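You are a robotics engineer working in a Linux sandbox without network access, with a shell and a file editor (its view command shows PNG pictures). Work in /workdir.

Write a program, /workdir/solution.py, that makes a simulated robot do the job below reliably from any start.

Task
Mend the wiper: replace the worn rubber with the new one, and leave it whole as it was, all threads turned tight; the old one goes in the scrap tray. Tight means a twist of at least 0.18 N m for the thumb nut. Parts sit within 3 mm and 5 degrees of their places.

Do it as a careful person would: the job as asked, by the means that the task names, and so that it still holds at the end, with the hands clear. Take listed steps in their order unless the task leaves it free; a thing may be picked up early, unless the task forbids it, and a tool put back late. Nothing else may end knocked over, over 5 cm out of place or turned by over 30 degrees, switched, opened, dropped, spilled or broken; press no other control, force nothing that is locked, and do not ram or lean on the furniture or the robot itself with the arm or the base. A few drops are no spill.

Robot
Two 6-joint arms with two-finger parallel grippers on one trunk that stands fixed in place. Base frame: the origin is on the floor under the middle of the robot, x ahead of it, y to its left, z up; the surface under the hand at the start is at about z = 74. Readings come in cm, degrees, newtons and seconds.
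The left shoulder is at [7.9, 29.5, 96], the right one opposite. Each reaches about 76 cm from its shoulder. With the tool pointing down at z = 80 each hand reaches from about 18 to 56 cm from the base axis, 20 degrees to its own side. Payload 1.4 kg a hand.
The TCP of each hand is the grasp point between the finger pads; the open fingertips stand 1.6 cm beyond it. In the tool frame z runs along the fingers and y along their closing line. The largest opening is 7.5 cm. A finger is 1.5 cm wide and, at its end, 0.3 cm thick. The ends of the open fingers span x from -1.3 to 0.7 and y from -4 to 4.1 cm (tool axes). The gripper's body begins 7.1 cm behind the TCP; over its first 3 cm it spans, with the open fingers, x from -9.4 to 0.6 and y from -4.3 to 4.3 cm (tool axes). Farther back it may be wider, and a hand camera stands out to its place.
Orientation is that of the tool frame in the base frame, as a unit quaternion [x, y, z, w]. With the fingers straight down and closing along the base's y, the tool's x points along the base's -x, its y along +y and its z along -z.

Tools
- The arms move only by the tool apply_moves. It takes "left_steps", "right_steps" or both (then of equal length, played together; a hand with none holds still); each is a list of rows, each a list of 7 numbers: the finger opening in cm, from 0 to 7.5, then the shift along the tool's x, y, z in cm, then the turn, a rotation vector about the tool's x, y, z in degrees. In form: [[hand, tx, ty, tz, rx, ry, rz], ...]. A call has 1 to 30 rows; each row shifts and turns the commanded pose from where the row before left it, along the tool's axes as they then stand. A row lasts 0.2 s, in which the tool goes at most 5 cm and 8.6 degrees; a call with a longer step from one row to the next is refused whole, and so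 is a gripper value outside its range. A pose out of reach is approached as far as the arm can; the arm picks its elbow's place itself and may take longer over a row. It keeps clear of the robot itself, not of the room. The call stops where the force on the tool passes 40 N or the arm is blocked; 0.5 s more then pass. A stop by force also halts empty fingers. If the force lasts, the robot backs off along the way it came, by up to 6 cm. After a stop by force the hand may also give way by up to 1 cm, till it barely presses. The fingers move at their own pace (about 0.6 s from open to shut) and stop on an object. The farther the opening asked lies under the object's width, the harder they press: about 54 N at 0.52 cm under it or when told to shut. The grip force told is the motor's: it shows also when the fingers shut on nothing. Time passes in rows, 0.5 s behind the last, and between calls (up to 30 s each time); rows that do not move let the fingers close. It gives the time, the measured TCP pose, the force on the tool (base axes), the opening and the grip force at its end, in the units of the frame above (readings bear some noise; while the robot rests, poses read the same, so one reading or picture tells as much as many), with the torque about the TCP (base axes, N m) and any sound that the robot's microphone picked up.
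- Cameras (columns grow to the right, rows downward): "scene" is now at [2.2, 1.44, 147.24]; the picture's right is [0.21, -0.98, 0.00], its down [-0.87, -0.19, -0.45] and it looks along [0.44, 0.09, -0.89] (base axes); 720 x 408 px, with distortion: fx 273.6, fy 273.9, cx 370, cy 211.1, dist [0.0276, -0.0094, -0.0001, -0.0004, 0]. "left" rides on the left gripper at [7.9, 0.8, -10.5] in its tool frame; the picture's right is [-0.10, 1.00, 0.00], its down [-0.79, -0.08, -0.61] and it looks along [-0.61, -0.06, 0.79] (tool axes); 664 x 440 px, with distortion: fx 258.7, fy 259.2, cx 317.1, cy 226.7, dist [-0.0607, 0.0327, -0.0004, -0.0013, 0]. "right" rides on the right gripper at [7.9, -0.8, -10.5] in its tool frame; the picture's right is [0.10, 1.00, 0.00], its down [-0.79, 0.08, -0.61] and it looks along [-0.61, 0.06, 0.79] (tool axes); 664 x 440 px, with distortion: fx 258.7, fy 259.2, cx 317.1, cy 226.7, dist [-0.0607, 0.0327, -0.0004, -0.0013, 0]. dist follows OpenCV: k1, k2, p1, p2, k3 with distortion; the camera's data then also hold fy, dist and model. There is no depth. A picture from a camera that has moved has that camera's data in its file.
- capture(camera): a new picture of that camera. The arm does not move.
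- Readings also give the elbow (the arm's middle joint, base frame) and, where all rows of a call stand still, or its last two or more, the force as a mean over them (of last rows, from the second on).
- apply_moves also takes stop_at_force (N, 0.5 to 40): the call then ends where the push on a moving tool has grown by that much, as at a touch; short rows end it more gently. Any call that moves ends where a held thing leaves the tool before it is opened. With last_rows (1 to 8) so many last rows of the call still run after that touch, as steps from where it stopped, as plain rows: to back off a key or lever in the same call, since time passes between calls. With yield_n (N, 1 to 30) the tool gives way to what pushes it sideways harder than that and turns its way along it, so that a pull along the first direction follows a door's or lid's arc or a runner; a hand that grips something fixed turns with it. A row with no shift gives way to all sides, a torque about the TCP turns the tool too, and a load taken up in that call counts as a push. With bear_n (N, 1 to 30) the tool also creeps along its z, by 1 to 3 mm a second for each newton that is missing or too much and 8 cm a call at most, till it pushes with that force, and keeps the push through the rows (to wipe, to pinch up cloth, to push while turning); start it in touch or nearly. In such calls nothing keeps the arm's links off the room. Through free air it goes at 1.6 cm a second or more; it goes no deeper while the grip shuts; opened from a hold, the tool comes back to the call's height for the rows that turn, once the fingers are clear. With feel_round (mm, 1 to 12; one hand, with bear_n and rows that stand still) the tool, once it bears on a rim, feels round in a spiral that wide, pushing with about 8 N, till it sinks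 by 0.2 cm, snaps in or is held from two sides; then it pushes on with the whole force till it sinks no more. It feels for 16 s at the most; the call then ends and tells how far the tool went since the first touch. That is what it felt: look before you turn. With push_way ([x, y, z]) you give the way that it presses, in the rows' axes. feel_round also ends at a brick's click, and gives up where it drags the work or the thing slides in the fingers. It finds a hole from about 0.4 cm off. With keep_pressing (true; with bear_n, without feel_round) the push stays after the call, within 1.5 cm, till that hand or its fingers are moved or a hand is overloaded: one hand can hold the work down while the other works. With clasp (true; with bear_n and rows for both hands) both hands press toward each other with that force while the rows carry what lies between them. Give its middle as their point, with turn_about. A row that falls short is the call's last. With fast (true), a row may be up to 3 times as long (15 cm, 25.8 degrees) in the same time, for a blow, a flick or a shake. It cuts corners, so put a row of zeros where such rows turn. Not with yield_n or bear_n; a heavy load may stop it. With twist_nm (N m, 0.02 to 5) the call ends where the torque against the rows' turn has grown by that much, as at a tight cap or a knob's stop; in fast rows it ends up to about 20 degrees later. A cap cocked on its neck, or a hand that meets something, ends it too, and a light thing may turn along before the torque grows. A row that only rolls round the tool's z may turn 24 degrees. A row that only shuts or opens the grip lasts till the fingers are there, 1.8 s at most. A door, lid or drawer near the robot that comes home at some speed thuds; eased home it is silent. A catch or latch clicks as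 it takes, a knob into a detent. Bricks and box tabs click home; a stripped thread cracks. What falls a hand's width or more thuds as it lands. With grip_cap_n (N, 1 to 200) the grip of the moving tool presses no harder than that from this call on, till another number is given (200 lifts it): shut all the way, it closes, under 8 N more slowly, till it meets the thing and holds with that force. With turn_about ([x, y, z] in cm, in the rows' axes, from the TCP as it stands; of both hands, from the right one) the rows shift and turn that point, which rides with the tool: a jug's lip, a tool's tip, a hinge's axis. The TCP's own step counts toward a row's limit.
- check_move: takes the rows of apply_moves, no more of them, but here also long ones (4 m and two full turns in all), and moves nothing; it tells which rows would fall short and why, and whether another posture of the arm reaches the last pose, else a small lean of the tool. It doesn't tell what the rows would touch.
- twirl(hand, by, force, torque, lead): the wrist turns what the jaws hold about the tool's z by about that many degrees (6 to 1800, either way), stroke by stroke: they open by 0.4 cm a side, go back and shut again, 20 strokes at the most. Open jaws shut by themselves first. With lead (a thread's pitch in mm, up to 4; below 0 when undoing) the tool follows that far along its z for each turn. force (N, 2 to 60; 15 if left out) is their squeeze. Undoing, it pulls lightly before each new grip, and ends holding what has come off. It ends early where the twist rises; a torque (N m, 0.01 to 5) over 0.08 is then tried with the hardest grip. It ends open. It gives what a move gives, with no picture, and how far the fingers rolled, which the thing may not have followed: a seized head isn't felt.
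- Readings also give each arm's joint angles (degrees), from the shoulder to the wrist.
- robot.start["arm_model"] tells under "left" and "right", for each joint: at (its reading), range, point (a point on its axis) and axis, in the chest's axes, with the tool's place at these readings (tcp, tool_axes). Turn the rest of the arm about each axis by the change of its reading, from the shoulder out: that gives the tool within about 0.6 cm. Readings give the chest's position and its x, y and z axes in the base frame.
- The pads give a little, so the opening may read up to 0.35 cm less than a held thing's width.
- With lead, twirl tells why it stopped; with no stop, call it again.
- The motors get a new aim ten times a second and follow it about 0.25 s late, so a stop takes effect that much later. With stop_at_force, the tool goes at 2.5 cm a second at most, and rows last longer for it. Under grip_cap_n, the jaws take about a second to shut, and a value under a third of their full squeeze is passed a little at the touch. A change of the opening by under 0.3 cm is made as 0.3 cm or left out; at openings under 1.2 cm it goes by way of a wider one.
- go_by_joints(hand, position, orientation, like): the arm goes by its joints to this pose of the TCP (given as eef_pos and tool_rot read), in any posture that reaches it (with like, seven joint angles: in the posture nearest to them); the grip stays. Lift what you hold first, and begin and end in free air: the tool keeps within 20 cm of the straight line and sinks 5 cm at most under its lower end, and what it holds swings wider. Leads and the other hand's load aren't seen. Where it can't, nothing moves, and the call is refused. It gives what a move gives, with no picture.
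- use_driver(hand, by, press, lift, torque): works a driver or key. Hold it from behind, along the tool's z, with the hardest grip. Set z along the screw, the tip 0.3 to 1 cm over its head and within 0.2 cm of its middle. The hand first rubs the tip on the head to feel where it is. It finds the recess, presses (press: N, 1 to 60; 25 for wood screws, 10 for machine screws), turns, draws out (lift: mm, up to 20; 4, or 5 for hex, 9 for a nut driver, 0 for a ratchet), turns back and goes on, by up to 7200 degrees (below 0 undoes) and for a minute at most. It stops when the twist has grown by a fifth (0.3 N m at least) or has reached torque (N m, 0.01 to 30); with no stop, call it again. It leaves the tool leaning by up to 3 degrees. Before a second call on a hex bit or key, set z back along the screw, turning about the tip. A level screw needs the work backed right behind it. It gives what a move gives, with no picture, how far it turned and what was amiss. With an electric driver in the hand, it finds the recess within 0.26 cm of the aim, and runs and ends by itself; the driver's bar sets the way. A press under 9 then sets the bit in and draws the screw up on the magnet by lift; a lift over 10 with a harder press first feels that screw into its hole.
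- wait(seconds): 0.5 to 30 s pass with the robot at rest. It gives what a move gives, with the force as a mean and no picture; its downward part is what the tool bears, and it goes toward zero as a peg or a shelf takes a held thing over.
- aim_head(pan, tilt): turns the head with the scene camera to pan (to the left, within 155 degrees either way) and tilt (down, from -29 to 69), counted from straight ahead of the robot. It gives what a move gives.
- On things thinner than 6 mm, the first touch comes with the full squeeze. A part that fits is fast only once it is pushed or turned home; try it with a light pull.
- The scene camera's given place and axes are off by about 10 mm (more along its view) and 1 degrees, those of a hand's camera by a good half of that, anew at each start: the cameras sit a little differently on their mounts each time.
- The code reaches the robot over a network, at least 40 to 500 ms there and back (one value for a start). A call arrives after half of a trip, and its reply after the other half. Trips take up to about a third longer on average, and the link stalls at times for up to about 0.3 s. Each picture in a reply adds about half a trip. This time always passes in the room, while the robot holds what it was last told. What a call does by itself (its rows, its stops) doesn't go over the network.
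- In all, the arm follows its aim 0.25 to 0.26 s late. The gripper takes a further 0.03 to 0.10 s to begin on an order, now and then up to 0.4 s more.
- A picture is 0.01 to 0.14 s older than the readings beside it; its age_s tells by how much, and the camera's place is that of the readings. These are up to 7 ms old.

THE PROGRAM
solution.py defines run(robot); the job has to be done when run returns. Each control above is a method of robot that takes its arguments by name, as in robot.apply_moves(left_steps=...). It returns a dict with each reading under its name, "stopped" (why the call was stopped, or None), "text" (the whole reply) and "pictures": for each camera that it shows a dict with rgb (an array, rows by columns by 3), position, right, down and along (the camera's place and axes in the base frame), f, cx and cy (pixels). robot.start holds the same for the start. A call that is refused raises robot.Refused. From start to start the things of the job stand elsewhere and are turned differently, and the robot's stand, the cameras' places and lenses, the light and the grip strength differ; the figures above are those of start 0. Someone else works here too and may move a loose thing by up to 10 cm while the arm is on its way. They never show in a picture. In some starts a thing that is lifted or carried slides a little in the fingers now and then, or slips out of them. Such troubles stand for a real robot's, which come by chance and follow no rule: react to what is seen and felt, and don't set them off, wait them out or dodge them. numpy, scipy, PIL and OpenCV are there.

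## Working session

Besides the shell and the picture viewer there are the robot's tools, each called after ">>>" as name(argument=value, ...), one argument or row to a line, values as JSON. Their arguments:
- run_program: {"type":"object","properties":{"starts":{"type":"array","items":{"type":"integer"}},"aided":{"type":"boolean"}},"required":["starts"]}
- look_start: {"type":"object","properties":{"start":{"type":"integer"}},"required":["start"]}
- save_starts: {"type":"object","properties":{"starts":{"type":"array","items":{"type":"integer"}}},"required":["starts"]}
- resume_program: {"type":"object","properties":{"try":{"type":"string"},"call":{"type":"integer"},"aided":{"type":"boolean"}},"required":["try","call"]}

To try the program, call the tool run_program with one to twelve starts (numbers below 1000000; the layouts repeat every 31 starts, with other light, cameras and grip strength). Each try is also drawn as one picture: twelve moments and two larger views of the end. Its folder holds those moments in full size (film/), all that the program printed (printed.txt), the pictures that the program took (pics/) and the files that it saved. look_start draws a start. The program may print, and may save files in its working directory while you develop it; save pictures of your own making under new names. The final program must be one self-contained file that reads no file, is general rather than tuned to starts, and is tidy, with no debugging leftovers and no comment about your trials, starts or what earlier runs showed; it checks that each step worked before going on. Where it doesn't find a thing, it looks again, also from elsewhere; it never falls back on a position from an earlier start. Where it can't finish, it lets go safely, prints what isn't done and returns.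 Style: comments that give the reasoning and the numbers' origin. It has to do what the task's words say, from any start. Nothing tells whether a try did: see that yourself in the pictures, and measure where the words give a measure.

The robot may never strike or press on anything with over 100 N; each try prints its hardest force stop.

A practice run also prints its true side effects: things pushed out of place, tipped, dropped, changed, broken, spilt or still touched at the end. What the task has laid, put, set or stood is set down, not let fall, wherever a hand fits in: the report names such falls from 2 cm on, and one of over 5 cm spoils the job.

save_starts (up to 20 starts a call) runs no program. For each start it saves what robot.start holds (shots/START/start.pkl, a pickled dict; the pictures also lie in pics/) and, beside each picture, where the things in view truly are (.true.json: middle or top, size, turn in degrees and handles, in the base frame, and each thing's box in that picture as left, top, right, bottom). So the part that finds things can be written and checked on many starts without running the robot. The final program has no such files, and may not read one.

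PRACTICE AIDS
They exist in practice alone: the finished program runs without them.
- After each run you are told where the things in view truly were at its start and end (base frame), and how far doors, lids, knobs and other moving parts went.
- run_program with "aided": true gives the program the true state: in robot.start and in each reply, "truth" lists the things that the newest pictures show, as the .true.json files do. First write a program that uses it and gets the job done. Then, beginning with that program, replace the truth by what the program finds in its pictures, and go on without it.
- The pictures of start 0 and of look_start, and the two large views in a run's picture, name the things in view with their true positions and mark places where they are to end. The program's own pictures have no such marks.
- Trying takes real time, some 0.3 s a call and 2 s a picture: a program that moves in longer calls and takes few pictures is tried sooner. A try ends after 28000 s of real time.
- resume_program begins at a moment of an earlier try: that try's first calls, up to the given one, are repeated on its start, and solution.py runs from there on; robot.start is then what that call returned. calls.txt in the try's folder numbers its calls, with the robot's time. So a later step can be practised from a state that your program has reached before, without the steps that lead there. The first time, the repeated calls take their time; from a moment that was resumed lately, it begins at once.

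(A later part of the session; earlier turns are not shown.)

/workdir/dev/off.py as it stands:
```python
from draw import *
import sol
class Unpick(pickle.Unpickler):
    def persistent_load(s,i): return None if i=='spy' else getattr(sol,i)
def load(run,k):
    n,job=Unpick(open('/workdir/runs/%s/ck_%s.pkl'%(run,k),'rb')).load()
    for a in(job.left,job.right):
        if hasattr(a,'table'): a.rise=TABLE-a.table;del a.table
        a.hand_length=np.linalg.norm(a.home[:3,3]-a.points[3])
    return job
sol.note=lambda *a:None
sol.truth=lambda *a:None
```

>>> run_program(
  starts=[4031,4032,4034,4036,4037,4039,4040,4042,4044,4045,4047,4048],
  aided=false,
)

```text
start 4031: the program ran to its end; ended at 1278 s after 685 calls; force stops 0; side effects: none; picture: runs/075_start4031/film.png
truly, at the start (base frame, cm): wiper handle middle [48.3, 5.8, 75.8], turned -80.0 degrees; new rubber middle [50.3, -21.5, 75.0], turned -43.0 degrees; clamp bar middle [45.3, 5.3, 76.0], turned -80.0 degrees; thumb nut middle [44.3, 11.2, 77.2], turned -80.0 degrees; thumb nut middle [46.3, -0.7, 77.2], turned -80.0 degrees; worn rubber middle [44.4, 5.1, 75.0], turned -80.0 degrees; scrap top [53.6, 27.9, 74.4], turned -95.0 degrees; scrap tray middle [53.6, 27.9, 75.1], turned -95.0 degrees; spare rubber board middle [54.5, -25.0, 74.3], turned -89.0 degrees
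truly, at the end (base frame, cm): wiper handle middle [47.7, 5.2, 75.8], turned -83.0 degrees; new rubber middle [43.8, 4.8, 75.0], turned -83.0 degrees; clamp bar middle [44.7, 4.8, 76.0], turned -83.0 degrees; thumb nut middle [44.0, 10.8, 77.2], turned -69.0 degrees; thumb nut middle [45.5, -1.1, 77.2], turned -65.0 degrees; worn rubber middle [53.8, 28.0, 74.8], turned -5.0 degrees; scrap top [53.6, 27.9, 74.4], turned -95.0 degrees; scrap tray middle [53.6, 27.9, 75.1], turned -95.0 degrees; spare rubber board middle [54.5, -25.0, 74.3], turned -89.0 degrees
The right nut is tight: the hand reads 0.40 N m.
The left nut is tight: the hand reads 0.50 N m.
The wiper is mended, and the worn rubber lies in the scrap tray.

start 4032: the program ran to its end; ended at 1187 s after 670 calls; force stops 0; side effects: none; picture: runs/075_start4032/film.png
truly, at the start (base frame, cm): wiper handle middle [47.6, -0.7, 75.8], turned -126.0 degrees; new rubber middle [50.8, -28.1, 75.0], turned -131.0 degrees; clamp bar middle [45.1, 1.0, 76.0], turned -126.0 degrees; thumb nut middle [48.6, 5.9, 77.2], turned -126.0 degrees; thumb nut middle [41.6, -3.9, 77.2], turned -126.0 degrees; worn rubber middle [44.4, 1.6, 75.0], turned -126.0 degrees; scrap top [53.3, 23.4, 74.4], turned -78.0 degrees; scrap tray middle [53.3, 23.4, 75.1], turned -78.0 degrees; spare rubber board middle [53.0, -24.0, 74.3], turned -92.0 degrees
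truly, at the end (base frame, cm): wiper handle middle [46.3, -0.8, 75.8], turned -124.0 degrees; new rubber middle [43.1, 1.5, 75.0], turned -124.0 degrees; clamp bar middle [43.7, 0.9, 76.0], turned -124.0 degrees; thumb nut middle [47.2, 5.8, 77.2], turned -131.0 degrees; thumb nut middle [40.5, -4.1, 77.2], turned -138.0 degrees; worn rubber middle [53.2, 23.3, 74.8], turned 12.0 degrees; scrap top [53.3, 23.4, 74.4], turned -78.0 degrees; spare rubber board middle [53.1, -24.1, 74.3], turned -92.0 degrees; scrap tray middle [53.3, 23.4, 75.1], turned -78.0 degrees
The right nut is tight: the hand reads 0.42 N m.
The left nut is tight: the hand reads 0.37 N m.
The wiper is mended, and the worn rubber lies in the scrap tray.

start 4034: the program ran to its end; ended at 1200 s after 726 calls; force stops 0; side effects: none; picture: runs/075_start4034/film.png
truly, at the start (base frame, cm): wiper handle middle [42.8, -4.0, 75.8], turned -123.0 degrees; new rubber middle [50.3, -29.3, 75.0], turned -85.0 degrees; clamp bar middle [40.2, -2.4, 76.0], turned -123.0 degrees; thumb nut middle [43.5, 2.7, 77.2], turned -123.0 degrees; thumb nut middle [37.0, -7.4, 77.2], turned -123.0 degrees; worn rubber middle [39.4, -1.9, 75.0], turned -123.0 degrees; scrap top [51.8, 19.4, 74.4], turned -87.0 degrees; spare rubber board middle [54.5, -32.5, 74.3], turned -90.0 degrees; scrap tray middle [51.8, 19.4, 75.1], turned -87.0 degrees
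truly, at the end (base frame, cm): wiper handle middle [42.6, -3.6, 75.8], turned -121.0 degrees; new rubber middle [39.4, -1.5, 75.0], turned -121.0 degrees; clamp bar middle [40.1, -2.1, 76.0], turned -121.0 degrees; thumb nut middle [43.2, 3.1, 77.2], turned -130.0 degrees; thumb nut middle [37.0, -7.1, 77.2], turned -131.0 degrees; worn rubber middle [51.9, 19.4, 74.8], turned 3.0 degrees; scrap top [51.8, 19.4, 74.4], turned -87.0 degrees; spare rubber board middle [54.5, -32.5, 74.3], turned -90.0 degrees; scrap tray middle [51.8, 19.4, 75.1], turned -87.0 degrees
The right nut is tight: the hand reads 0.36 N m.
The left nut is tight: the hand reads 0.40 N m.
The wiper is mended, and the worn rubber lies in the scrap tray.

start 4036: the program ran to its end; ended at 1356 s after 731 calls; force stops 0; side effects: none; picture: runs/075_start4036/film.png
truly, at the start (base frame, cm): wiper handle middle [43.3, -11.6, 75.8], turned -111.0 degrees; new rubber middle [47.4, -31.6, 75.0], turned -6.0 degrees; clamp bar middle [40.5, -10.5, 76.0], turned -111.0 degrees; thumb nut middle [42.7, -5.0, 77.2], turned -111.0 degrees; thumb nut middle [38.3, -16.1, 77.2], turned -111.0 degrees; worn rubber middle [39.6, -10.2, 75.0], turned -111.0 degrees; scrap top [58.7, 14.1, 74.4], turned -84.0 degrees; scrap tray middle [58.7, 14.1, 75.1], turned -84.0 degrees; spare rubber board middle [57.8, -34.9, 74.3], turned -92.0 degrees
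truly, at the end (base frame, cm): wiper handle middle [43.3, -11.2, 75.8], turned -111.0 degrees; new rubber middle [39.7, -9.7, 75.0], turned -111.0 degrees; clamp bar middle [40.5, -10.1, 76.0], turned -111.0 degrees; thumb nut middle [42.6, -4.5, 77.2], turned -121.0 degrees; thumb nut middle [38.4, -15.7, 77.2], turned -116.0 degrees; worn rubber middle [58.6, 14.4, 76.6], turned 6.0 degrees; scrap top [58.9, 15.0, 74.4], turned -87.0 degrees; spare rubber board middle [57.8, -34.9, 74.3], turned -92.0 degrees; scrap tray middle [58.9, 15.0, 75.1], turned -87.0 degrees
Trying again, because the worn rubber is nowhere to be seen.
Trying again, because the worn rubber is nowhere to be seen.
The right nut is tight: the hand reads 0.38 N m.
The left nut is tight: the hand reads 0.33 N m.
The wiper is mended, and the worn rubber lies in the scrap tray.

start 4037: the program ran to its end; ended at 1175 s after 675 calls; force stops 0; side effects: none; picture: runs/075_start4037/film.png
truly, at the start (base frame, cm): wiper handle middle [41.1, 0.9, 75.8], turned -116.0 degrees; new rubber middle [48.2, -29.7, 75.0], turned 23.0 degrees; clamp bar middle [38.4, 2.2, 76.0], turned -116.0 degrees; thumb nut middle [41.0, 7.6, 77.2], turned -116.0 degrees; thumb nut middle [35.8, -3.2, 77.2], turned -116.0 degrees; worn rubber middle [37.5, 2.6, 75.0], turned -116.0 degrees; scrap top [51.3, 21.2, 74.4], turned -88.0 degrees; scrap tray middle [51.3, 21.2, 75.1], turned -88.0 degrees; spare rubber board middle [53.3, -29.8, 74.3], turned -111.0 degrees
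truly, at the end (base frame, cm): wiper handle middle [40.5, 0.7, 75.8], turned -116.0 degrees; new rubber middle [37.1, 2.5, 75.0], turned -116.0 degrees; clamp bar middle [37.7, 2.0, 76.0], turned -116.0 degrees; thumb nut middle [40.4, 7.5, 77.2], turned -112.0 degrees; thumb nut middle [35.2, -3.4, 77.2], turned -99.0 degrees; worn rubber middle [51.5, 21.2, 74.8], turned 2.0 degrees; scrap top [51.3, 21.2, 74.4], turned -88.0 degrees; spare rubber board middle [53.3, -29.8, 74.3], turned -111.0 degrees; scrap tray middle [51.3, 21.2, 75.1], turned -88.0 degrees
Trying again, because the clamp bar has just been moved.
The right nut is tight: the hand reads 0.41 N m.
The left nut is tight: the hand reads 0.48 N m.
The wiper is mended, and the worn rubber lies in the scrap tray.

start 4039: the program ran to its end; ended at 1054 s after 645 calls; force stops 0; side effects: none; picture: runs/075_start4039/film.png
truly, at the start (base frame, cm): wiper handle middle [41.0, -15.2, 75.8], turned -121.0 degrees; new rubber middle [51.0, -32.0, 75.0], turned 178.0 degrees; clamp bar middle [38.4, -13.6, 76.0], turned -121.0 degrees; thumb nut middle [41.5, -8.5, 77.2], turned -121.0 degrees; thumb nut middle [35.3, -18.7, 77.2], turned -121.0 degrees; worn rubber middle [37.6, -13.1, 75.0], turned -121.0 degrees; scrap top [53.5, 13.0, 74.4], turned -81.0 degrees; scrap tray middle [53.5, 13.0, 75.1], turned -81.0 degrees; spare rubber board middle [53.1, -38.0, 74.3], turned -91.0 degrees
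truly, at the end (base frame, cm): wiper handle middle [40.9, -14.9, 75.8], turned -119.0 degrees; new rubber middle [37.4, -12.9, 75.0], turned -119.0 degrees; clamp bar middle [38.1, -13.5, 76.0], turned -120.0 degrees; thumb nut middle [41.2, -8.2, 77.2], turned -125.0 degrees; thumb nut middle [35.3, -18.6, 77.2], turned -121.0 degrees; worn rubber middle [53.5, 12.8, 74.8], turned 9.0 degrees; scrap top [53.5, 13.0, 74.4], turned -81.0 degrees; spare rubber board middle [53.1, -38.0, 74.3], turned -91.0 degrees; scrap tray middle [53.5, 13.0, 75.1], turned -81.0 degrees
The right nut is tight: the hand reads 0.43 N m.
The left nut is tight: the hand reads 0.41 N m.
The wiper is mended, and the worn rubber lies in the scrap tray.

start 4040: the program ran to its end; ended at 1126 s after 686 calls; force stops 0; side effects: none; picture: runs/075_start4040/film.png
truly, at the start (base frame, cm): wiper handle middle [40.7, -1.2, 75.8], turned -90.0 degrees; new rubber middle [51.9, -28.2, 75.0], turned -125.0 degrees; clamp bar middle [37.7, -1.1, 76.0], turned -90.0 degrees; thumb nut middle [37.7, 4.9, 77.2], turned -90.0 degrees; thumb nut middle [37.7, -7.1, 77.2], turned -90.0 degrees; worn rubber middle [36.7, -1.1, 75.0], turned -90.0 degrees; scrap top [53.3, 24.6, 74.4], turned -79.0 degrees; spare rubber board middle [51.9, -22.3, 74.3], turned -94.0 degrees; scrap tray middle [53.3, 24.6, 75.1], turned -79.0 degrees
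truly, at the end (base frame, cm): wiper handle middle [40.0, -0.9, 75.8], turned -91.0 degrees; new rubber middle [36.0, -0.8, 75.0], turned -91.0 degrees; clamp bar middle [36.9, -0.9, 76.0], turned -91.0 degrees; thumb nut middle [37.1, 5.1, 77.2], turned -87.0 degrees; thumb nut middle [36.9, -6.9, 77.2], turned -82.0 degrees; worn rubber middle [53.4, 24.6, 74.8], turned 11.0 degrees; scrap top [53.3, 24.6, 74.4], turned -79.0 degrees; spare rubber board middle [52.0, -22.3, 74.3], turned -94.0 degrees; scrap tray middle [53.3, 24.6, 75.1], turned -79.0 degrees
The right nut is tight: the hand reads 0.40 N m.
The left nut is tight: the hand reads 0.34 N m.
The wiper is mended, and the worn rubber lies in the scrap tray.

start 4042: the program ran to its end; ended at 1264 s after 680 calls; force stops 0; side effects: none; picture: runs/075_start4042/film.png
truly, at the start (base frame, cm): wiper handle middle [49.2, -4.1, 75.8], turned -70.0 degrees; new rubber middle [55.7, -26.3, 75.0], turned -177.0 degrees; clamp bar middle [46.4, -5.1, 76.0], turned -70.0 degrees; thumb nut middle [44.4, 0.5, 77.2], turned -70.0 degrees; thumb nut middle [48.4, -10.8, 77.2], turned -70.0 degrees; worn rubber middle [45.5, -5.4, 75.0], turned -70.0 degrees; scrap top [56.2, 23.5, 74.4], turned -115.0 degrees; scrap tray middle [56.2, 23.5, 75.1], turned -115.0 degrees
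truly, at the end (base frame, cm): wiper handle middle [48.6, -4.3, 75.8], turned -72.0 degrees; new rubber middle [44.9, -5.5, 75.0], turned -72.0 degrees; clamp bar middle [45.8, -5.4, 76.0], turned -72.0 degrees; thumb nut middle [43.9, 0.4, 77.2], turned -53.0 degrees; thumb nut middle [47.6, -11.0, 77.2], turned -70.0 degrees; worn rubber middle [55.3, 23.6, 74.8], turned -25.0 degrees; scrap top [56.2, 23.5, 74.4], turned -115.0 degrees; scrap tray middle [56.2, 23.5, 75.1], turned -115.0 degrees; spare rubber board middle [57.7, -26.7, 74.3], turned -92.0 degrees
The right nut is tight: the hand reads 0.33 N m.
The left nut is tight: the hand reads 0.37 N m.
The wiper is mended, and the worn rubber lies in the scrap tray.

start 4044: the program ran to its end; ended at 1245 s after 755 calls; force stops 0; side effects: none; picture: runs/075_start4044/film.png
truly, at the start (base frame, cm): wiper handle middle [49.0, 11.4, 75.8], turned -108.0 degrees; new rubber middle [64.1, -14.4, 75.0], turned -117.0 degrees; clamp bar middle [46.2, 12.3, 76.0], turned -108.0 degrees; thumb nut middle [48.0, 18.0, 77.2], turned -108.0 degrees; thumb nut middle [44.3, 6.6, 77.2], turned -108.0 degrees; worn rubber middle [45.3, 12.6, 75.0], turned -108.0 degrees; scrap top [56.2, 31.0, 74.4], turned -92.0 degrees; spare rubber board middle [56.2, -19.8, 74.3], turned -98.0 degrees; scrap tray middle [56.2, 31.0, 75.1], turned -92.0 degrees
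truly, at the end (base frame, cm): wiper handle middle [47.9, 10.9, 75.8], turned -108.0 degrees; new rubber middle [44.1, 12.2, 75.0], turned -108.0 degrees; clamp bar middle [45.0, 11.7, 76.0], turned -108.0 degrees; thumb nut middle [46.8, 17.5, 77.2], turned -112.0 degrees; thumb nut middle [43.2, 6.1, 77.2], turned -112.0 degrees; worn rubber middle [56.3, 30.9, 74.8], turned -3.0 degrees; scrap top [56.3, 31.0, 74.4], turned -92.0 degrees; scrap tray middle [56.3, 31.0, 75.1], turned -92.0 degrees; spare rubber board middle [56.2, -19.8, 74.3], turned -98.0 degrees
The right nut is tight: the hand reads 0.35 N m.
The left nut is tight: the hand reads 0.36 N m.
The wiper is mended, and the worn rubber lies in the scrap tray.

start 4045: the program ran to its end; ended at 1190 s after 691 calls; force stops 0; side effects: none; picture: runs/075_start4045/film.png
truly, at the start (base frame, cm): wiper handle middle [43.0, -7.3, 75.8], turned -46.0 degrees; new rubber middle [53.9, -39.3, 75.0], turned 133.0 degrees; clamp bar middle [40.9, -9.4, 76.0], turned -46.0 degrees; thumb nut middle [36.7, -5.1, 77.2], turned -46.0 degrees; thumb nut middle [45.0, -13.7, 77.2], turned -46.0 degrees; worn rubber middle [40.2, -10.1, 75.0], turned -46.0 degrees; scrap top [54.0, 14.8, 74.4], turned -88.0 degrees; scrap tray middle [54.0, 14.8, 75.1], turned -88.0 degrees; spare rubber board middle [51.2, -34.3, 74.3], turned -78.0 degrees
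truly, at the end (base frame, cm): wiper handle middle [42.3, -7.0, 75.8], turned -48.0 degrees; new rubber middle [39.3, -9.5, 75.0], turned -48.0 degrees; clamp bar middle [40.1, -9.1, 76.0], turned -48.0 degrees; thumb nut middle [36.1, -4.5, 77.2], turned -58.0 degrees; thumb nut middle [44.1, -13.5, 77.2], turned -69.0 degrees; worn rubber middle [53.8, 14.8, 74.8], turned 1.0 degrees; scrap top [54.0, 14.8, 74.4], turned -88.0 degrees; spare rubber board middle [51.2, -34.3, 74.3], turned -78.0 degrees; scrap tray middle [54.0, 14.8, 75.1], turned -88.0 degrees
The right nut is tight: the hand reads 0.34 N m.
The left nut is tight: the hand reads 0.35 N m.
The wiper is mended, and the worn rubber lies in the scrap tray.

start 4047: the program ran to its end; ended at 1190 s after 720 calls; force stops 0; side effects: none; picture: runs/075_start4047/film.png
truly, at the start (base frame, cm): wiper handle middle [40.3, -3.2, 75.8], turned -85.0 degrees; new rubber middle [51.1, -27.5, 75.0], turned -1.0 degrees; clamp bar middle [37.3, -3.5, 76.0], turned -85.0 degrees; thumb nut middle [36.8, 2.5, 77.2], turned -85.0 degrees; thumb nut middle [37.8, -9.5, 77.2], turned -85.0 degrees; worn rubber middle [36.4, -3.6, 75.0], turned -85.0 degrees; scrap top [53.9, 19.8, 74.4], turned -96.0 degrees; spare rubber board middle [50.9, -25.9, 74.3], turned -91.0 degrees; scrap tray middle [53.9, 19.8, 75.1], turned -96.0 degrees
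truly, at the end (base frame, cm): wiper handle middle [39.7, -2.6, 75.8], turned -86.0 degrees; new rubber middle [35.8, -2.8, 75.0], turned -86.0 degrees; clamp bar middle [36.6, -2.8, 76.0], turned -86.0 degrees; thumb nut middle [36.2, 3.2, 77.2], turned -76.0 degrees; thumb nut middle [37.1, -8.8, 77.2], turned -91.0 degrees; worn rubber middle [53.6, 19.9, 74.8], turned -6.0 degrees; scrap top [53.9, 19.8, 74.4], turned -96.0 degrees; spare rubber board middle [50.9, -25.9, 74.3], turned -91.0 degrees; scrap tray middle [53.9, 19.8, 75.1], turned -96.0 degrees
The right nut is tight: the hand reads 0.36 N m.
The left nut is tight: the hand reads 0.35 N m.
The wiper is mended, and the worn rubber lies in the scrap tray.

start 4048: the program ran to its end; ended at 1179 s after 662 calls; force stops 0; side effects: none; picture: runs/075_start4048/film.png
truly, at the start (base frame, cm): wiper handle middle [47.3, 3.4, 75.8], turned -154.0 degrees; new rubber middle [57.8, -22.2, 75.0], turned -28.0 degrees; clamp bar middle [46.0, 6.1, 76.0], turned -154.0 degrees; thumb nut middle [51.4, 8.7, 77.2], turned -154.0 degrees; thumb nut middle [40.6, 3.5, 77.2], turned -154.0 degrees; worn rubber middle [45.6, 7.0, 75.0], turned -154.0 degrees; scrap top [62.6, 24.4, 74.4], turned -96.0 degrees; scrap tray middle [62.6, 24.4, 75.1], turned -96.0 degrees; spare rubber board middle [61.7, -29.0, 74.3], turned -84.0 degrees
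truly, at the end (base frame, cm): wiper handle middle [46.9, 3.2, 75.8], turned -152.0 degrees; new rubber middle [45.1, 6.7, 75.0], turned -153.0 degrees; clamp bar middle [45.4, 5.8, 76.0], turned -153.0 degrees; thumb nut middle [50.8, 8.6, 77.2], turned -132.0 degrees; thumb nut middle [40.2, 3.0, 77.2], turned -139.0 degrees; worn rubber middle [63.2, 24.2, 74.8], turned -7.0 degrees; scrap top [62.7, 24.4, 74.4], turned -96.0 degrees; spare rubber board middle [61.7, -29.0, 74.3], turned -84.0 degrees; scrap tray middle [62.7, 24.4, 75.1], turned -96.0 degrees
The right nut is tight: the hand reads 0.34 N m.
The left nut is tight: the hand reads 0.39 N m.
The wiper is mended, and the worn rubber lies in the scrap tray.
```

View /workdir/runs/075_start4036/film.png

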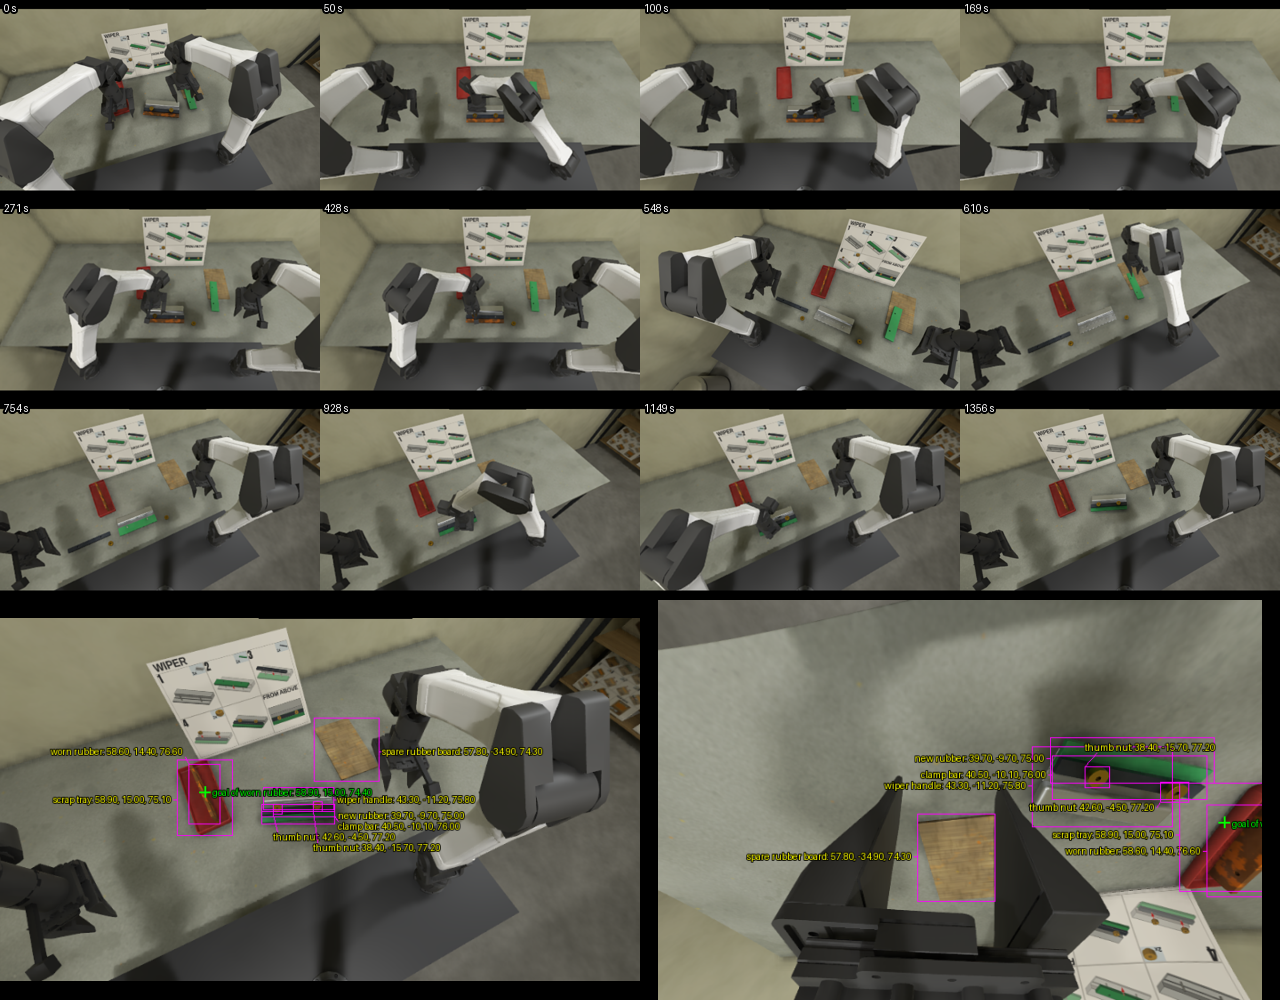

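```bash
cd /workdir; ls runs/075_start4036 runs/075_start4036/film; ls runs/075_start4036/pics | wc -l; head -5 runs/075_start4036/calls.txt; cat dev/harness.py | head -120; cat dev/build.py
```

```text
runs/075_start4036:
calls.txt
film
film.png
pics
printed.txt
solution.py

runs/075_start4036/film:
00_0s.png
01_50s.png
02_100s.png
03_169s.png
04_271s.png
05_428s.png
06_548s.png
07_610s.png
08_754s.png
09_928s.png
10_1149s.png
11_1356s.png
316
1 0.9 s go_by_joints
2 3.9 s apply_moves
3 4.2 s capture
4 5.5 s go_by_joints
5 8.0 s apply_moves
import pickle,copy,traceback,os
np.set_printoptions(suppress=True,precision=2,linewidth=200)
NOTES=open('notes.txt','w');NOTES.close()
def say(*a,**k):
    with open('notes.txt','a') as f: print(*a,**k,file=f)
class Spy:
    def __init__(s,r,n=0): s.r=r;s.start=r.start;s.n=n;s.Refused=r.Refused;s.last=r.start;s.truth=None;s.t=0
    def __getattr__(s,k):
        if k.startswith('__'): raise AttributeError(k)
        f=getattr(s.r,k)
        def g(**a):
            try: r=f(**a)
            except s.Refused as e: say('   > refused',k,str(e)[:200]);s.n+=0;raise
            s.n+=1;s.last=r;s.t=r.get('time_s',s.t)
            if r.get('truth'): s.truth=r['truth']['things'] if isinstance(r['truth'],dict) else r['truth']
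            t=[l for l in r['text'].split('\n') if not l.startswith(('left_','right_','chest','head','time','left joints','right joints','stops so far'))]
            if k not in('capture','check_move') and any(t): say('   >',s.n,k,' / '.join(t)[:200])
            return r
        return g
SPY=None;LOG=[]
def note(*a): say('%d|%.0f'%(SPY.n,SPY.t),*a)
def where(e): return ' < '.join('%s:%d'%(f.name,f.lineno) for f in traceback.extract_tb(e.__traceback__)[:0:-1])
def truth(*names):
    say('   T',*['%s %s y%.0f t%s'%(x['name'][:5],x['centre'],x['yaw'],x['tilt']) for x in SPY.truth or [] if x['name'].startswith(names) and 'centre' in x],sep='; ')
_look=Arm.look
def look(arm):
    v=_look(arm);LOG.append(dict(n=SPY.n,stage=SPY.stage,arm=arm.name,q=arm.q.copy(),offsets=arm.offsets.copy(),mount=arm.mount.copy(),width=arm.width,pic=SPY.last['pictures'][arm.name],camera=v.camera,truth=SPY.last.get('truth')));return v
Arm.look=look
_sight=Bench.sight
def sight(job,arm,thing,spread=FAIR,view=None,any_way=False):
    view=view or arm.look();d=dict(thing=thing.name,pose=thing.pose.copy(),spread=spread,fallen=thing.fallen,hidden=arm.load and (arm.pose@arm.held,arm.load.box))
    if thing is job.wiper: d.update(rubber=thing.rubber and thing.rubber.colour,bar=thing.bar,nuts=dict(thing.nuts))
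    f=_sight(job,arm,thing,spread,view,any_way);d['fit']=f and (f.pose,f.share);LOG[-1].setdefault('sights',[]).append(d);return f
Bench.sight=sight
class Pick(pickle.Pickler):
    def persistent_id(s,o):
        if isinstance(o,Spy): return 'spy'
        if isinstance(o,type) and o.__module__==Arm.__module__: return o.__name__
class Unpick(pickle.Unpickler):
    def persistent_load(s,i): return SPY if i=='spy' else globals()[i]
def devrun(robot,first=None,last=None,ckpt=None,after=None,before=None):
    global SPY
    SPY=Spy(robot);SPY.stage=''
    if ckpt: SPY.n,job=Unpick(open('/workdir/runs/%s/ck_%s.pkl'%(ckpt,first),'rb')).load()
    else: job=Job(SPY)
    for a in(job.left,job.right):
        if hasattr(a,'table'): a.rise=TABLE-a.table;del a.table
        a.hand_length=np.linalg.norm(a.home[:3,3]-a.points[3])
        if not hasattr(a,'load'): a.load=None
    job.mishaps=0
    job.arms=job.left,job.right
    on=first is None
    if before: exec(before,dict(globals(),job=job,robot=SPY))
    try:
        for i,(text,f) in enumerate(job.steps()):
            on=on or i==first
            if not on: continue
            if last is not None and i>last: break
            SPY.stage=i;Pick(open('ck_%d.pkl'%i,'wb')).dump((SPY.n,job));note('==',i,text);t=job.do(f)
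            if t: print('GAVE UP',i,t);note('GAVE UP');job.do(job.withdraw);break
        else: i+=1
        Pick(open('ck_%s.pkl'%('end' if t else i),'wb')).dump((SPY.n,job));note('== end',i);SPY.stage='x'
        if last is None: job.do(job.withdraw)
        if after: exec(open('/workdir/dev/'+after).read(),dict(globals(),job=job,robot=SPY))
    except Exception as e:
        print('FAILED',SPY.stage,repr(e));note('FAILED',repr(e),' < '.join('%s:%d'%(f.name,f.lineno) for f in traceback.extract_tb(e.__traceback__)[:0:-1]))
    pickle.dump(LOG,open('log.pkl','wb'))
import glob,sys,re
src=''.join(open(f).read() for f in sorted(glob.glob('/workdir/src/p*.py')))
open('/workdir/dev/sol.py','w').write(src)
plain=''.join(l for l in src.splitlines(True) if not l.strip().startswith(('note(','truth(')) and '#DEV' not in l)
open('/workdir/dev/plain.py','w').write(plain)
if len(sys.argv)>1:
    if sys.argv[1]=='final': open('/workdir/solution.py','w').write(plain)
    else: open('/workdir/solution.py','w').write(src+"\n\nimport sys; sys.path.insert(0,'/workdir/dev')\n"+open('/workdir/dev/harness.py').read()+"\n\ndef run(robot):\n    devrun(robot,"+sys.argv[1]+")\n")
```

```bash
cd /workdir && awk '$2>490 && $2<600' runs/075_start4036/calls.txt | tr '\n' ';' ; echo; ls runs/075_start4036/pics | grep png | tr '\n' ' ' | cut -c1-3000; cat dev/mont.py; cat dev/pics.py
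```

```text
254 492.6 s apply_moves;255 492.9 s capture;256 495.2 s apply_moves;257 495.5 s capture;258 498.0 s apply_moves;259 499.5 s apply_moves;260 500.9 s apply_moves;261 502.2 s apply_moves;262 503.6 s apply_moves;263 505.3 s apply_moves;264 508.5 s apply_moves;265 508.8 s capture;266 510.1 s apply_moves;267 513.7 s apply_moves;268 515.1 s apply_moves;269 515.4 s capture;270 516.5 s apply_moves;271 517.6 s apply_moves;272 519.6 s apply_moves;273 519.8 s capture;274 522.0 s apply_moves;275 523.0 s apply_moves;276 524.2 s apply_moves;277 526.1 s apply_moves;278 528.0 s apply_moves;279 528.2 s capture;280 531.4 s apply_moves;281 531.7 s capture;282 536.3 s apply_moves;283 536.6 s capture;284 543.5 s apply_moves;285 544.8 s aim_head;286 545.0 s capture;287 547.5 s aim_head;288 547.8 s capture;289 550.6 s aim_head;290 550.9 s capture;291 552.9 s go_by_joints;292 556.3 s apply_moves;293 556.6 s capture;294 559.8 s apply_moves;295 560.1 s capture;296 564.3 s apply_moves;297 564.6 s capture;298 571.4 s apply_moves;299 573.0 s aim_head;300 573.2 s capture;301 575.7 s aim_head;302 575.9 s capture;303 578.7 s aim_head;304 579.0 s capture;305 580.9 s go_by_joints;306 584.3 s apply_moves;307 584.6 s capture;308 587.8 s apply_moves;309 588.1 s capture;310 592.4 s apply_moves;311 592.7 s capture;312 596.6 s capture;
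000_left.png 000_right.png 000_scene.png 003_left.png 007_right.png 009_scene.png 013_right.png 016_right.png 020_right.png 023_right.png 026_right.png 028_right.png 031_right.png 043_right.png 045_right.png 049_right.png 052_right.png 056_right.png 060_right.png 063_right.png 067_right.png 071_right.png 074_right.png 078_right.png 081_right.png 088_right.png 095_right.png 102_right.png 108_right.png 115_right.png 121_right.png 128_right.png 134_right.png 140_right.png 145_right.png 149_right.png 156_right.png 160_left.png 164_left.png 167_left.png 170_left.png 174_left.png 177_left.png 180_left.png 183_left.png 187_left.png 190_left.png 192_left.png 198_left.png 204_left.png 209_left.png 217_left.png 224_left.png 229_left.png 236_left.png 243_left.png 248_left.png 253_left.png 257_left.png 263_left.png 265_left.png 267_left.png 270_left.png 279_left.png 283_left.png 290_left.png 292_left.png 294_left.png 296_left.png 298_left.png 307_left.png 311_left.png 315_left.png 321_left.png 324_left.png 326_left.png 329_scene.png 331_scene.png 333_scene.png 336_left.png 338_left.png 340_left.png 343_scene.png 345_scene.png 347_scene.png 350_left.png 352_left.png 354_left.png 355_left.png 359_right.png 362_right.png 364_right.png 366_right.png 372_right.png 375_right.png 379_right.png 386_right.png 388_right.png 390_right.png 394_right.png 397_right.png 402_right.png 412_right.png 449_right.png 454_left.png 456_left.png 458_left.png 460_left.png 464_left.png 467_left.png 472_left.png 485_left.png 495_left.png 499_right.png 501_right.png 504_right.png 506_right.png 510_right.png 513_right.png 518_right.png 526_right.png 543_right.png 549_right.png 555_right.png 560_right.png 566_right.png 572_right.png 579_right.png 584_right.png 589_right.png 615_left.png 617_left.png 619_left.png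 621_left.png 625_left.png 628_left.png 633_left.png 642_left.png 654_left.png 660_left.png 666_left.png 673_left.png 678_left.png 683_left.png 688_left.png 694_left.png 700_left.png 721_left.png 735_right.png 738_right.png 741_right.png 754_left.png 757_left.png 759_left.png 774_right.png 776_right.png 778_right.png 788_right.png 
import sys,glob
from PIL import Image,ImageDraw
def mont(fs,out='/tmp/m.png',cols=3,crop=None,scale=1):
    ims=[Image.open(f).convert('RGB') for f in fs]
    if crop: ims=[i.crop(crop) for i in ims]
    if scale!=1: ims=[i.resize((int(i.width*scale),int(i.height*scale)),Image.LANCZOS) for i in ims]
    w=max(i.width for i in ims);h=max(i.height for i in ims)
    M=Image.new('RGB',(w*cols,h*((len(ims)+cols-1)//cols)))
    for k,(i,f) in enumerate(zip(ims,fs)):
        ImageDraw.Draw(i).text((2,2),f.split('/')[-1],fill=(255,255,0))
        M.paste(i,((k%cols)*w,(k//cols)*h))
    M.save(out)
if __name__=='__main__':
    import argparse
    a=argparse.ArgumentParser();a.add_argument('f',nargs='+');a.add_argument('-c',type=int,default=3);a.add_argument('-s',type=float,default=1);a.add_argument('-r');a.add_argument('-o',default='/tmp/m.png')
    a=a.parse_args();mont(a.f,a.o,a.c,tuple(map(int,a.r.split(','))) if a.r else None,a.s)
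# pics.py run n1,n2 scale cols [crop]
from off import *
from mont import mont
run=sys.argv[1];L=pickle.load(open('/workdir/runs/%s/log.pkl'%run,'rb'));fs=[]
for n in map(int,sys.argv[2].split(',')):
    l=[l for l in L if l['n']==n][0];im=Image.fromarray(l['pic']['rgb'])
    if len(sys.argv)>5: im=im.crop(eval(sys.argv[5]))
    s=float(sys.argv[3]);f='/tmp/p%d.png'%n;im.resize((int(im.width*s),int(im.height*s)),Image.BICUBIC).save(f);fs.append(f)
    t=l['truth'];t=t['things'] if isinstance(t,dict) else t
    print(n,*['%s %s y%.0f t%s;'%(x['name'][:5],x['centre'],x['yaw'],x['tilt']) for x in t or [] if x['name'].startswith(('wiper','thumb','clamp','new','worn'))])
mont(fs,cols=int(sys.argv[4]))
```

```bash
cd /workdir/runs/075_start4036/pics && python3 /workdir/dev/mont.py 283_left.png 296_left.png 298_left.png 307_left.png 311_left.png 315_left.png 321_left.png 324_left.png 326_left.png 336_left.png 354_left.png 355_left.png -c 3 -s 0.8
```

```text
(no output)
```

View /tmp/m.png

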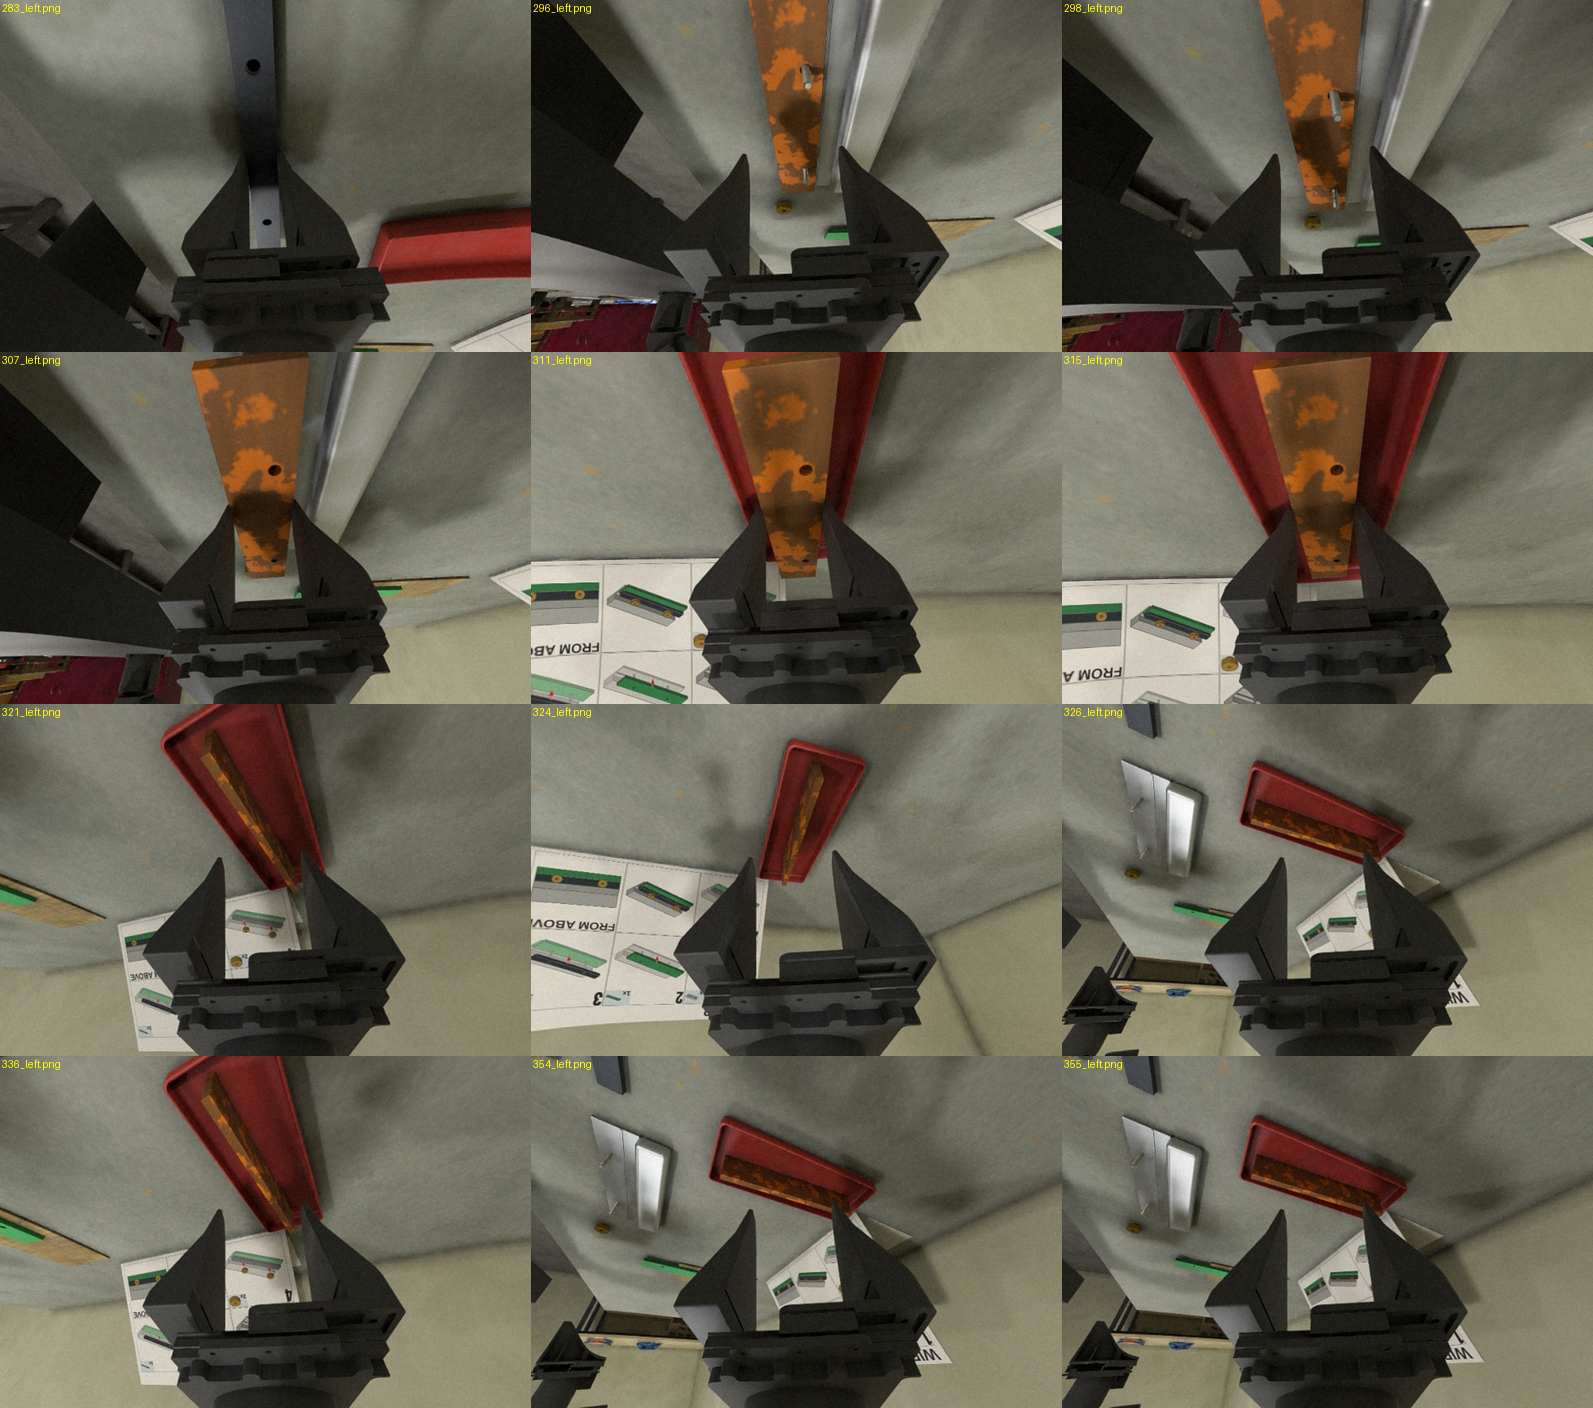

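```bash
cd /workdir && cat > solution.py <<'EOF'
def run(robot):
    s=robot.start
    print({k:v for k,v in s.items() if k.startswith('left') or k in('stopped','time_s')})
    r=robot.capture(camera='left')
    t=r['truth'];t=t['things'] if isinstance(t,dict) else t
    for x in t:
        if x['name'].startswith(('worn','scrap')): print({k:v for k,v in x.items() if k in('name','centre','yaw','tilt')})
EOF
```

```text
(no output)
```

>>> resume_program(
  try="075_start4036",
  call=273,
  aided=true,
)

```text
start 4036: the program ran to its end; ended at 520 s after 1 calls; force stops 0; side effects: sq worn is still touched; picture: runs/076_start4036/film.png
truly, at the start (base frame, cm): wiper handle middle [43.3, -11.6, 75.8], turned -111.0 degrees; new rubber middle [47.4, -31.6, 75.0], turned -6.0 degrees; clamp bar middle [40.5, -10.5, 76.0], turned -111.0 degrees; thumb nut middle [42.7, -5.0, 77.2], turned -111.0 degrees; thumb nut middle [38.3, -16.1, 77.2], turned -111.0 degrees; worn rubber middle [39.6, -10.2, 75.0], turned -111.0 degrees; scrap top [58.7, 14.1, 74.4], turned -84.0 degrees; scrap tray middle [58.7, 14.1, 75.1], turned -84.0 degrees; spare rubber board middle [57.8, -34.9, 74.3], turned -92.0 degrees
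truly, at the end (base frame, cm): wiper handle middle [35.6, 0.0, 75.8], turned -91.0 degrees; new rubber middle [47.4, -31.6, 75.0], turned -6.0 degrees; clamp bar middle [34.0, 27.0, 74.5], turned -90.0 degrees; thumb nut middle [28.2, 16.8, 74.7], turned -98.0 degrees; thumb nut middle [28.9, -16.6, 74.7], turned -126.0 degrees; worn rubber middle [58.9, 14.0, 76.0], turned 5.0 degrees; scrap top [58.7, 14.1, 74.4], turned -84.0 degrees; scrap tray middle [58.7, 14.1, 75.1], turned -84.0 degrees; wiper leaflet middle [83.5, -7.5, 87.3], turned -90.0 degrees; spare rubber board middle [57.8, -34.9, 74.3], turned -92.0 degrees
{'stopped': None, 'time_s': 519.8, 'left_eef_pos': [56.28, 13.59, 77.54], 'left_tool_rot': [-0.076, 0.983, 0.012, 0.166], 'left_force': [-0.4, 0.2, -1.2], 'left_moment': [-0.03, 0.02, 0.01], 'left_gripper_width': 4.19, 'left_finger_force': 58.5, 'left_joint angles': [18.7, 61.6, 0.0, 57.8, 43.4, 98.7, 26.3], 'left_elbow': [29.9, 21.91, 108.49]}
{'name': 'worn rubber', 'centre': [58.9, 14.0, 76.0], 'yaw': 5.0, 'tilt': 1}
{'name': 'scrap', 'yaw': -84.0}
{'name': 'scrap tray', 'centre': [58.7, 14.1, 75.1], 'yaw': -84.0, 'tilt': 0}
```

>>> resume_program(
  try="075_start4036",
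  call=274,
  aided=true,
)

```text
start 4036: the program ran to its end; ended at 523 s after 1 calls; force stops 0; side effects: sq worn is still touched; picture: runs/077_start4036/film.png
truly, at the start (base frame, cm): wiper handle middle [43.3, -11.6, 75.8], turned -111.0 degrees; new rubber middle [47.4, -31.6, 75.0], turned -6.0 degrees; clamp bar middle [40.5, -10.5, 76.0], turned -111.0 degrees; thumb nut middle [42.7, -5.0, 77.2], turned -111.0 degrees; thumb nut middle [38.3, -16.1, 77.2], turned -111.0 degrees; worn rubber middle [39.6, -10.2, 75.0], turned -111.0 degrees; scrap top [58.7, 14.1, 74.4], turned -84.0 degrees; scrap tray middle [58.7, 14.1, 75.1], turned -84.0 degrees; spare rubber board middle [57.8, -34.9, 74.3], turned -92.0 degrees
truly, at the end (base frame, cm): wiper handle middle [35.6, 0.0, 75.8], turned -91.0 degrees; new rubber middle [47.4, -31.6, 75.0], turned -6.0 degrees; clamp bar middle [34.0, 27.0, 74.5], turned -90.0 degrees; thumb nut middle [28.2, 16.8, 74.7], turned -98.0 degrees; thumb nut middle [28.9, -16.6, 74.7], turned -126.0 degrees; worn rubber middle [59.0, 13.9, 75.1], turned 5.0 degrees; scrap top [58.9, 14.0, 74.4], turned -85.0 degrees; scrap tray middle [58.9, 14.0, 75.1], turned -85.0 degrees; wiper leaflet middle [83.5, -7.5, 87.3], turned -90.0 degrees; spare rubber board middle [57.8, -34.9, 74.3], turned -92.0 degrees
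{'stopped': None, 'time_s': 522.0, 'left_eef_pos': [56.44, 13.71, 76.57], 'left_tool_rot': [-0.078, 0.984, 0.014, 0.157], 'left_force': [-7.0, 1.0, 1.5], 'left_moment': [0.04, -0.18, 0.04], 'left_gripper_width': 4.19, 'left_finger_force': 57.9, 'left_joint angles': [18.4, 64.2, 0.0, 54.8, 44.9, 98.4, 26.2], 'left_elbow': [30.4, 21.79, 107.49], "left joints allow a turn about the tool's z of": [150.0, -90.0]}
{'name': 'worn rubber', 'centre': [59.0, 13.9, 75.1], 'yaw': 5.0, 'tilt': 1}
{'name': 'scrap', 'yaw': -85.0}
{'name': 'scrap tray', 'centre': [58.9, 14.0, 75.1], 'yaw': -85.0, 'tilt': 0}
```

>>> resume_program(
  try="075_start4036",
  call=276,
  aided=true,
)

```text
start 4036: the program ran to its end; ended at 525 s after 1 calls; force stops 0; side effects: none; picture: runs/078_start4036/film.png
truly, at the start (base frame, cm): wiper handle middle [43.3, -11.6, 75.8], turned -111.0 degrees; new rubber middle [47.4, -31.6, 75.0], turned -6.0 degrees; clamp bar middle [40.5, -10.5, 76.0], turned -111.0 degrees; thumb nut middle [42.7, -5.0, 77.2], turned -111.0 degrees; thumb nut middle [38.3, -16.1, 77.2], turned -111.0 degrees; worn rubber middle [39.6, -10.2, 75.0], turned -111.0 degrees; scrap top [58.7, 14.1, 74.4], turned -84.0 degrees; scrap tray middle [58.7, 14.1, 75.1], turned -84.0 degrees; spare rubber board middle [57.8, -34.9, 74.3], turned -92.0 degrees
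truly, at the end (base frame, cm): wiper handle middle [35.6, 0.0, 75.8], turned -91.0 degrees; new rubber middle [47.4, -31.6, 75.0], turned -6.0 degrees; clamp bar middle [34.0, 27.0, 74.5], turned -90.0 degrees; thumb nut middle [28.2, 16.8, 74.7], turned -98.0 degrees; thumb nut middle [28.9, -16.6, 74.7], turned -126.0 degrees; worn rubber middle [58.6, 14.4, 76.7], turned 6.0 degrees; scrap top [58.9, 15.0, 74.4], turned -87.0 degrees; scrap tray middle [58.9, 15.0, 75.1], turned -87.0 degrees; wiper leaflet middle [83.5, -7.5, 87.3], turned -90.0 degrees; spare rubber board middle [57.8, -34.9, 74.3], turned -92.0 degrees
{'stopped': None, 'time_s': 524.2, 'left_eef_pos': [56.49, 13.61, 76.42], 'left_tool_rot': [-0.077, 0.984, 0.012, 0.159], 'left_force': [2.9, -2.0, 0.0], 'left_mean force': [3.58, -1.55, -0.1], 'left_moment': [-0.01, -0.01, -0.01], 'left_gripper_width': 5.58, 'left_finger_force': 0.1, 'left_joint angles': [18.5, 64.1, 0.0, 55.4, 44.1, 98.3, 26.3], 'left_elbow': [30.39, 21.8, 107.53], "left joints allow a turn about the tool's z of": [150.0, -90.0]}
{'name': 'worn rubber', 'centre': [58.6, 14.4, 76.7], 'yaw': 6.0, 'tilt': 90}
{'name': 'scrap', 'yaw': -87.0}
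{'name': 'scrap tray', 'centre': [58.9, 15.0, 75.1], 'yaw': -87.0, 'tilt': 0}
```

>>> resume_program(
  try="075_start4036",
  call=275,
  aided=true,
)

```text
start 4036: the program ran to its end; ended at 524 s after 1 calls; force stops 0; side effects: sq worn is still touched; picture: runs/079_start4036/film.png
truly, at the start (base frame, cm): wiper handle middle [43.3, -11.6, 75.8], turned -111.0 degrees; new rubber middle [47.4, -31.6, 75.0], turned -6.0 degrees; clamp bar middle [40.5, -10.5, 76.0], turned -111.0 degrees; thumb nut middle [42.7, -5.0, 77.2], turned -111.0 degrees; thumb nut middle [38.3, -16.1, 77.2], turned -111.0 degrees; worn rubber middle [39.6, -10.2, 75.0], turned -111.0 degrees; scrap top [58.7, 14.1, 74.4], turned -84.0 degrees; scrap tray middle [58.7, 14.1, 75.1], turned -84.0 degrees; spare rubber board middle [57.8, -34.9, 74.3], turned -92.0 degrees
truly, at the end (base frame, cm): wiper handle middle [35.6, 0.0, 75.8], turned -91.0 degrees; new rubber middle [47.4, -31.6, 75.0], turned -6.0 degrees; clamp bar middle [34.0, 27.0, 74.5], turned -90.0 degrees; thumb nut middle [28.2, 16.8, 74.7], turned -98.0 degrees; thumb nut middle [28.9, -16.6, 74.7], turned -126.0 degrees; worn rubber middle [59.0, 13.9, 74.9], turned 5.0 degrees; scrap top [58.9, 14.0, 74.4], turned -85.0 degrees; scrap tray middle [58.9, 14.0, 75.1], turned -85.0 degrees; wiper leaflet middle [83.5, -7.5, 87.3], turned -90.0 degrees; spare rubber board middle [57.8, -34.9, 74.3], turned -92.0 degrees
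{'stopped': None, 'time_s': 523.0, 'left_eef_pos': [56.51, 13.69, 76.58], 'left_tool_rot': [-0.077, 0.984, 0.014, 0.159], 'left_force': [3.8, -3.0, 2.2], 'left_moment': [0.08, -0.39, 0.01], 'left_gripper_width': 4.19, 'left_finger_force': 57.9, 'left_joint angles': [18.5, 64.1, 0.0, 55.0, 44.6, 98.5, 26.2], 'left_elbow': [30.4, 21.79, 107.49], "left joints allow a turn about the tool's z of": [150.0, -90.0]}
{'name': 'worn rubber', 'centre': [59.0, 13.9, 74.9], 'yaw': 5.0, 'tilt': 0}
{'name': 'scrap', 'yaw': -85.0}
{'name': 'scrap tray', 'centre': [58.9, 14.0, 75.1], 'yaw': -85.0, 'tilt': 0}
```

```bash
cd /workdir && cp solution.py dev/probe.py && cp dev/final_075.py solution.py && ls runs/07[6-9]_start4036/pics && python3 dev/mont.py runs/076_start4036/pics/*left.png runs/077_start4036/pics/*left.png runs/079_start4036/pics/*left.png runs/078_start4036/pics/*left.png -c 2 -s 1.1
```

```text
runs/076_start4036/pics:
317_left.json
317_left.png
318_left.json
318_left.png

runs/077_start4036/pics:
320_left.json
320_left.png

runs/078_start4036/pics:
322_left.json
322_left.png

runs/079_start4036/pics:
321_left.json
321_left.png
```

```bash
cd /workdir && python3 dev/mont.py runs/076_start4036/pics/318_left.png runs/077_start4036/pics/*left.png runs/079_start4036/pics/*left.png runs/078_start4036/pics/*left.png -c 2 -s 1.5 -r 120,0,520,330
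```

```text
(no output)
```

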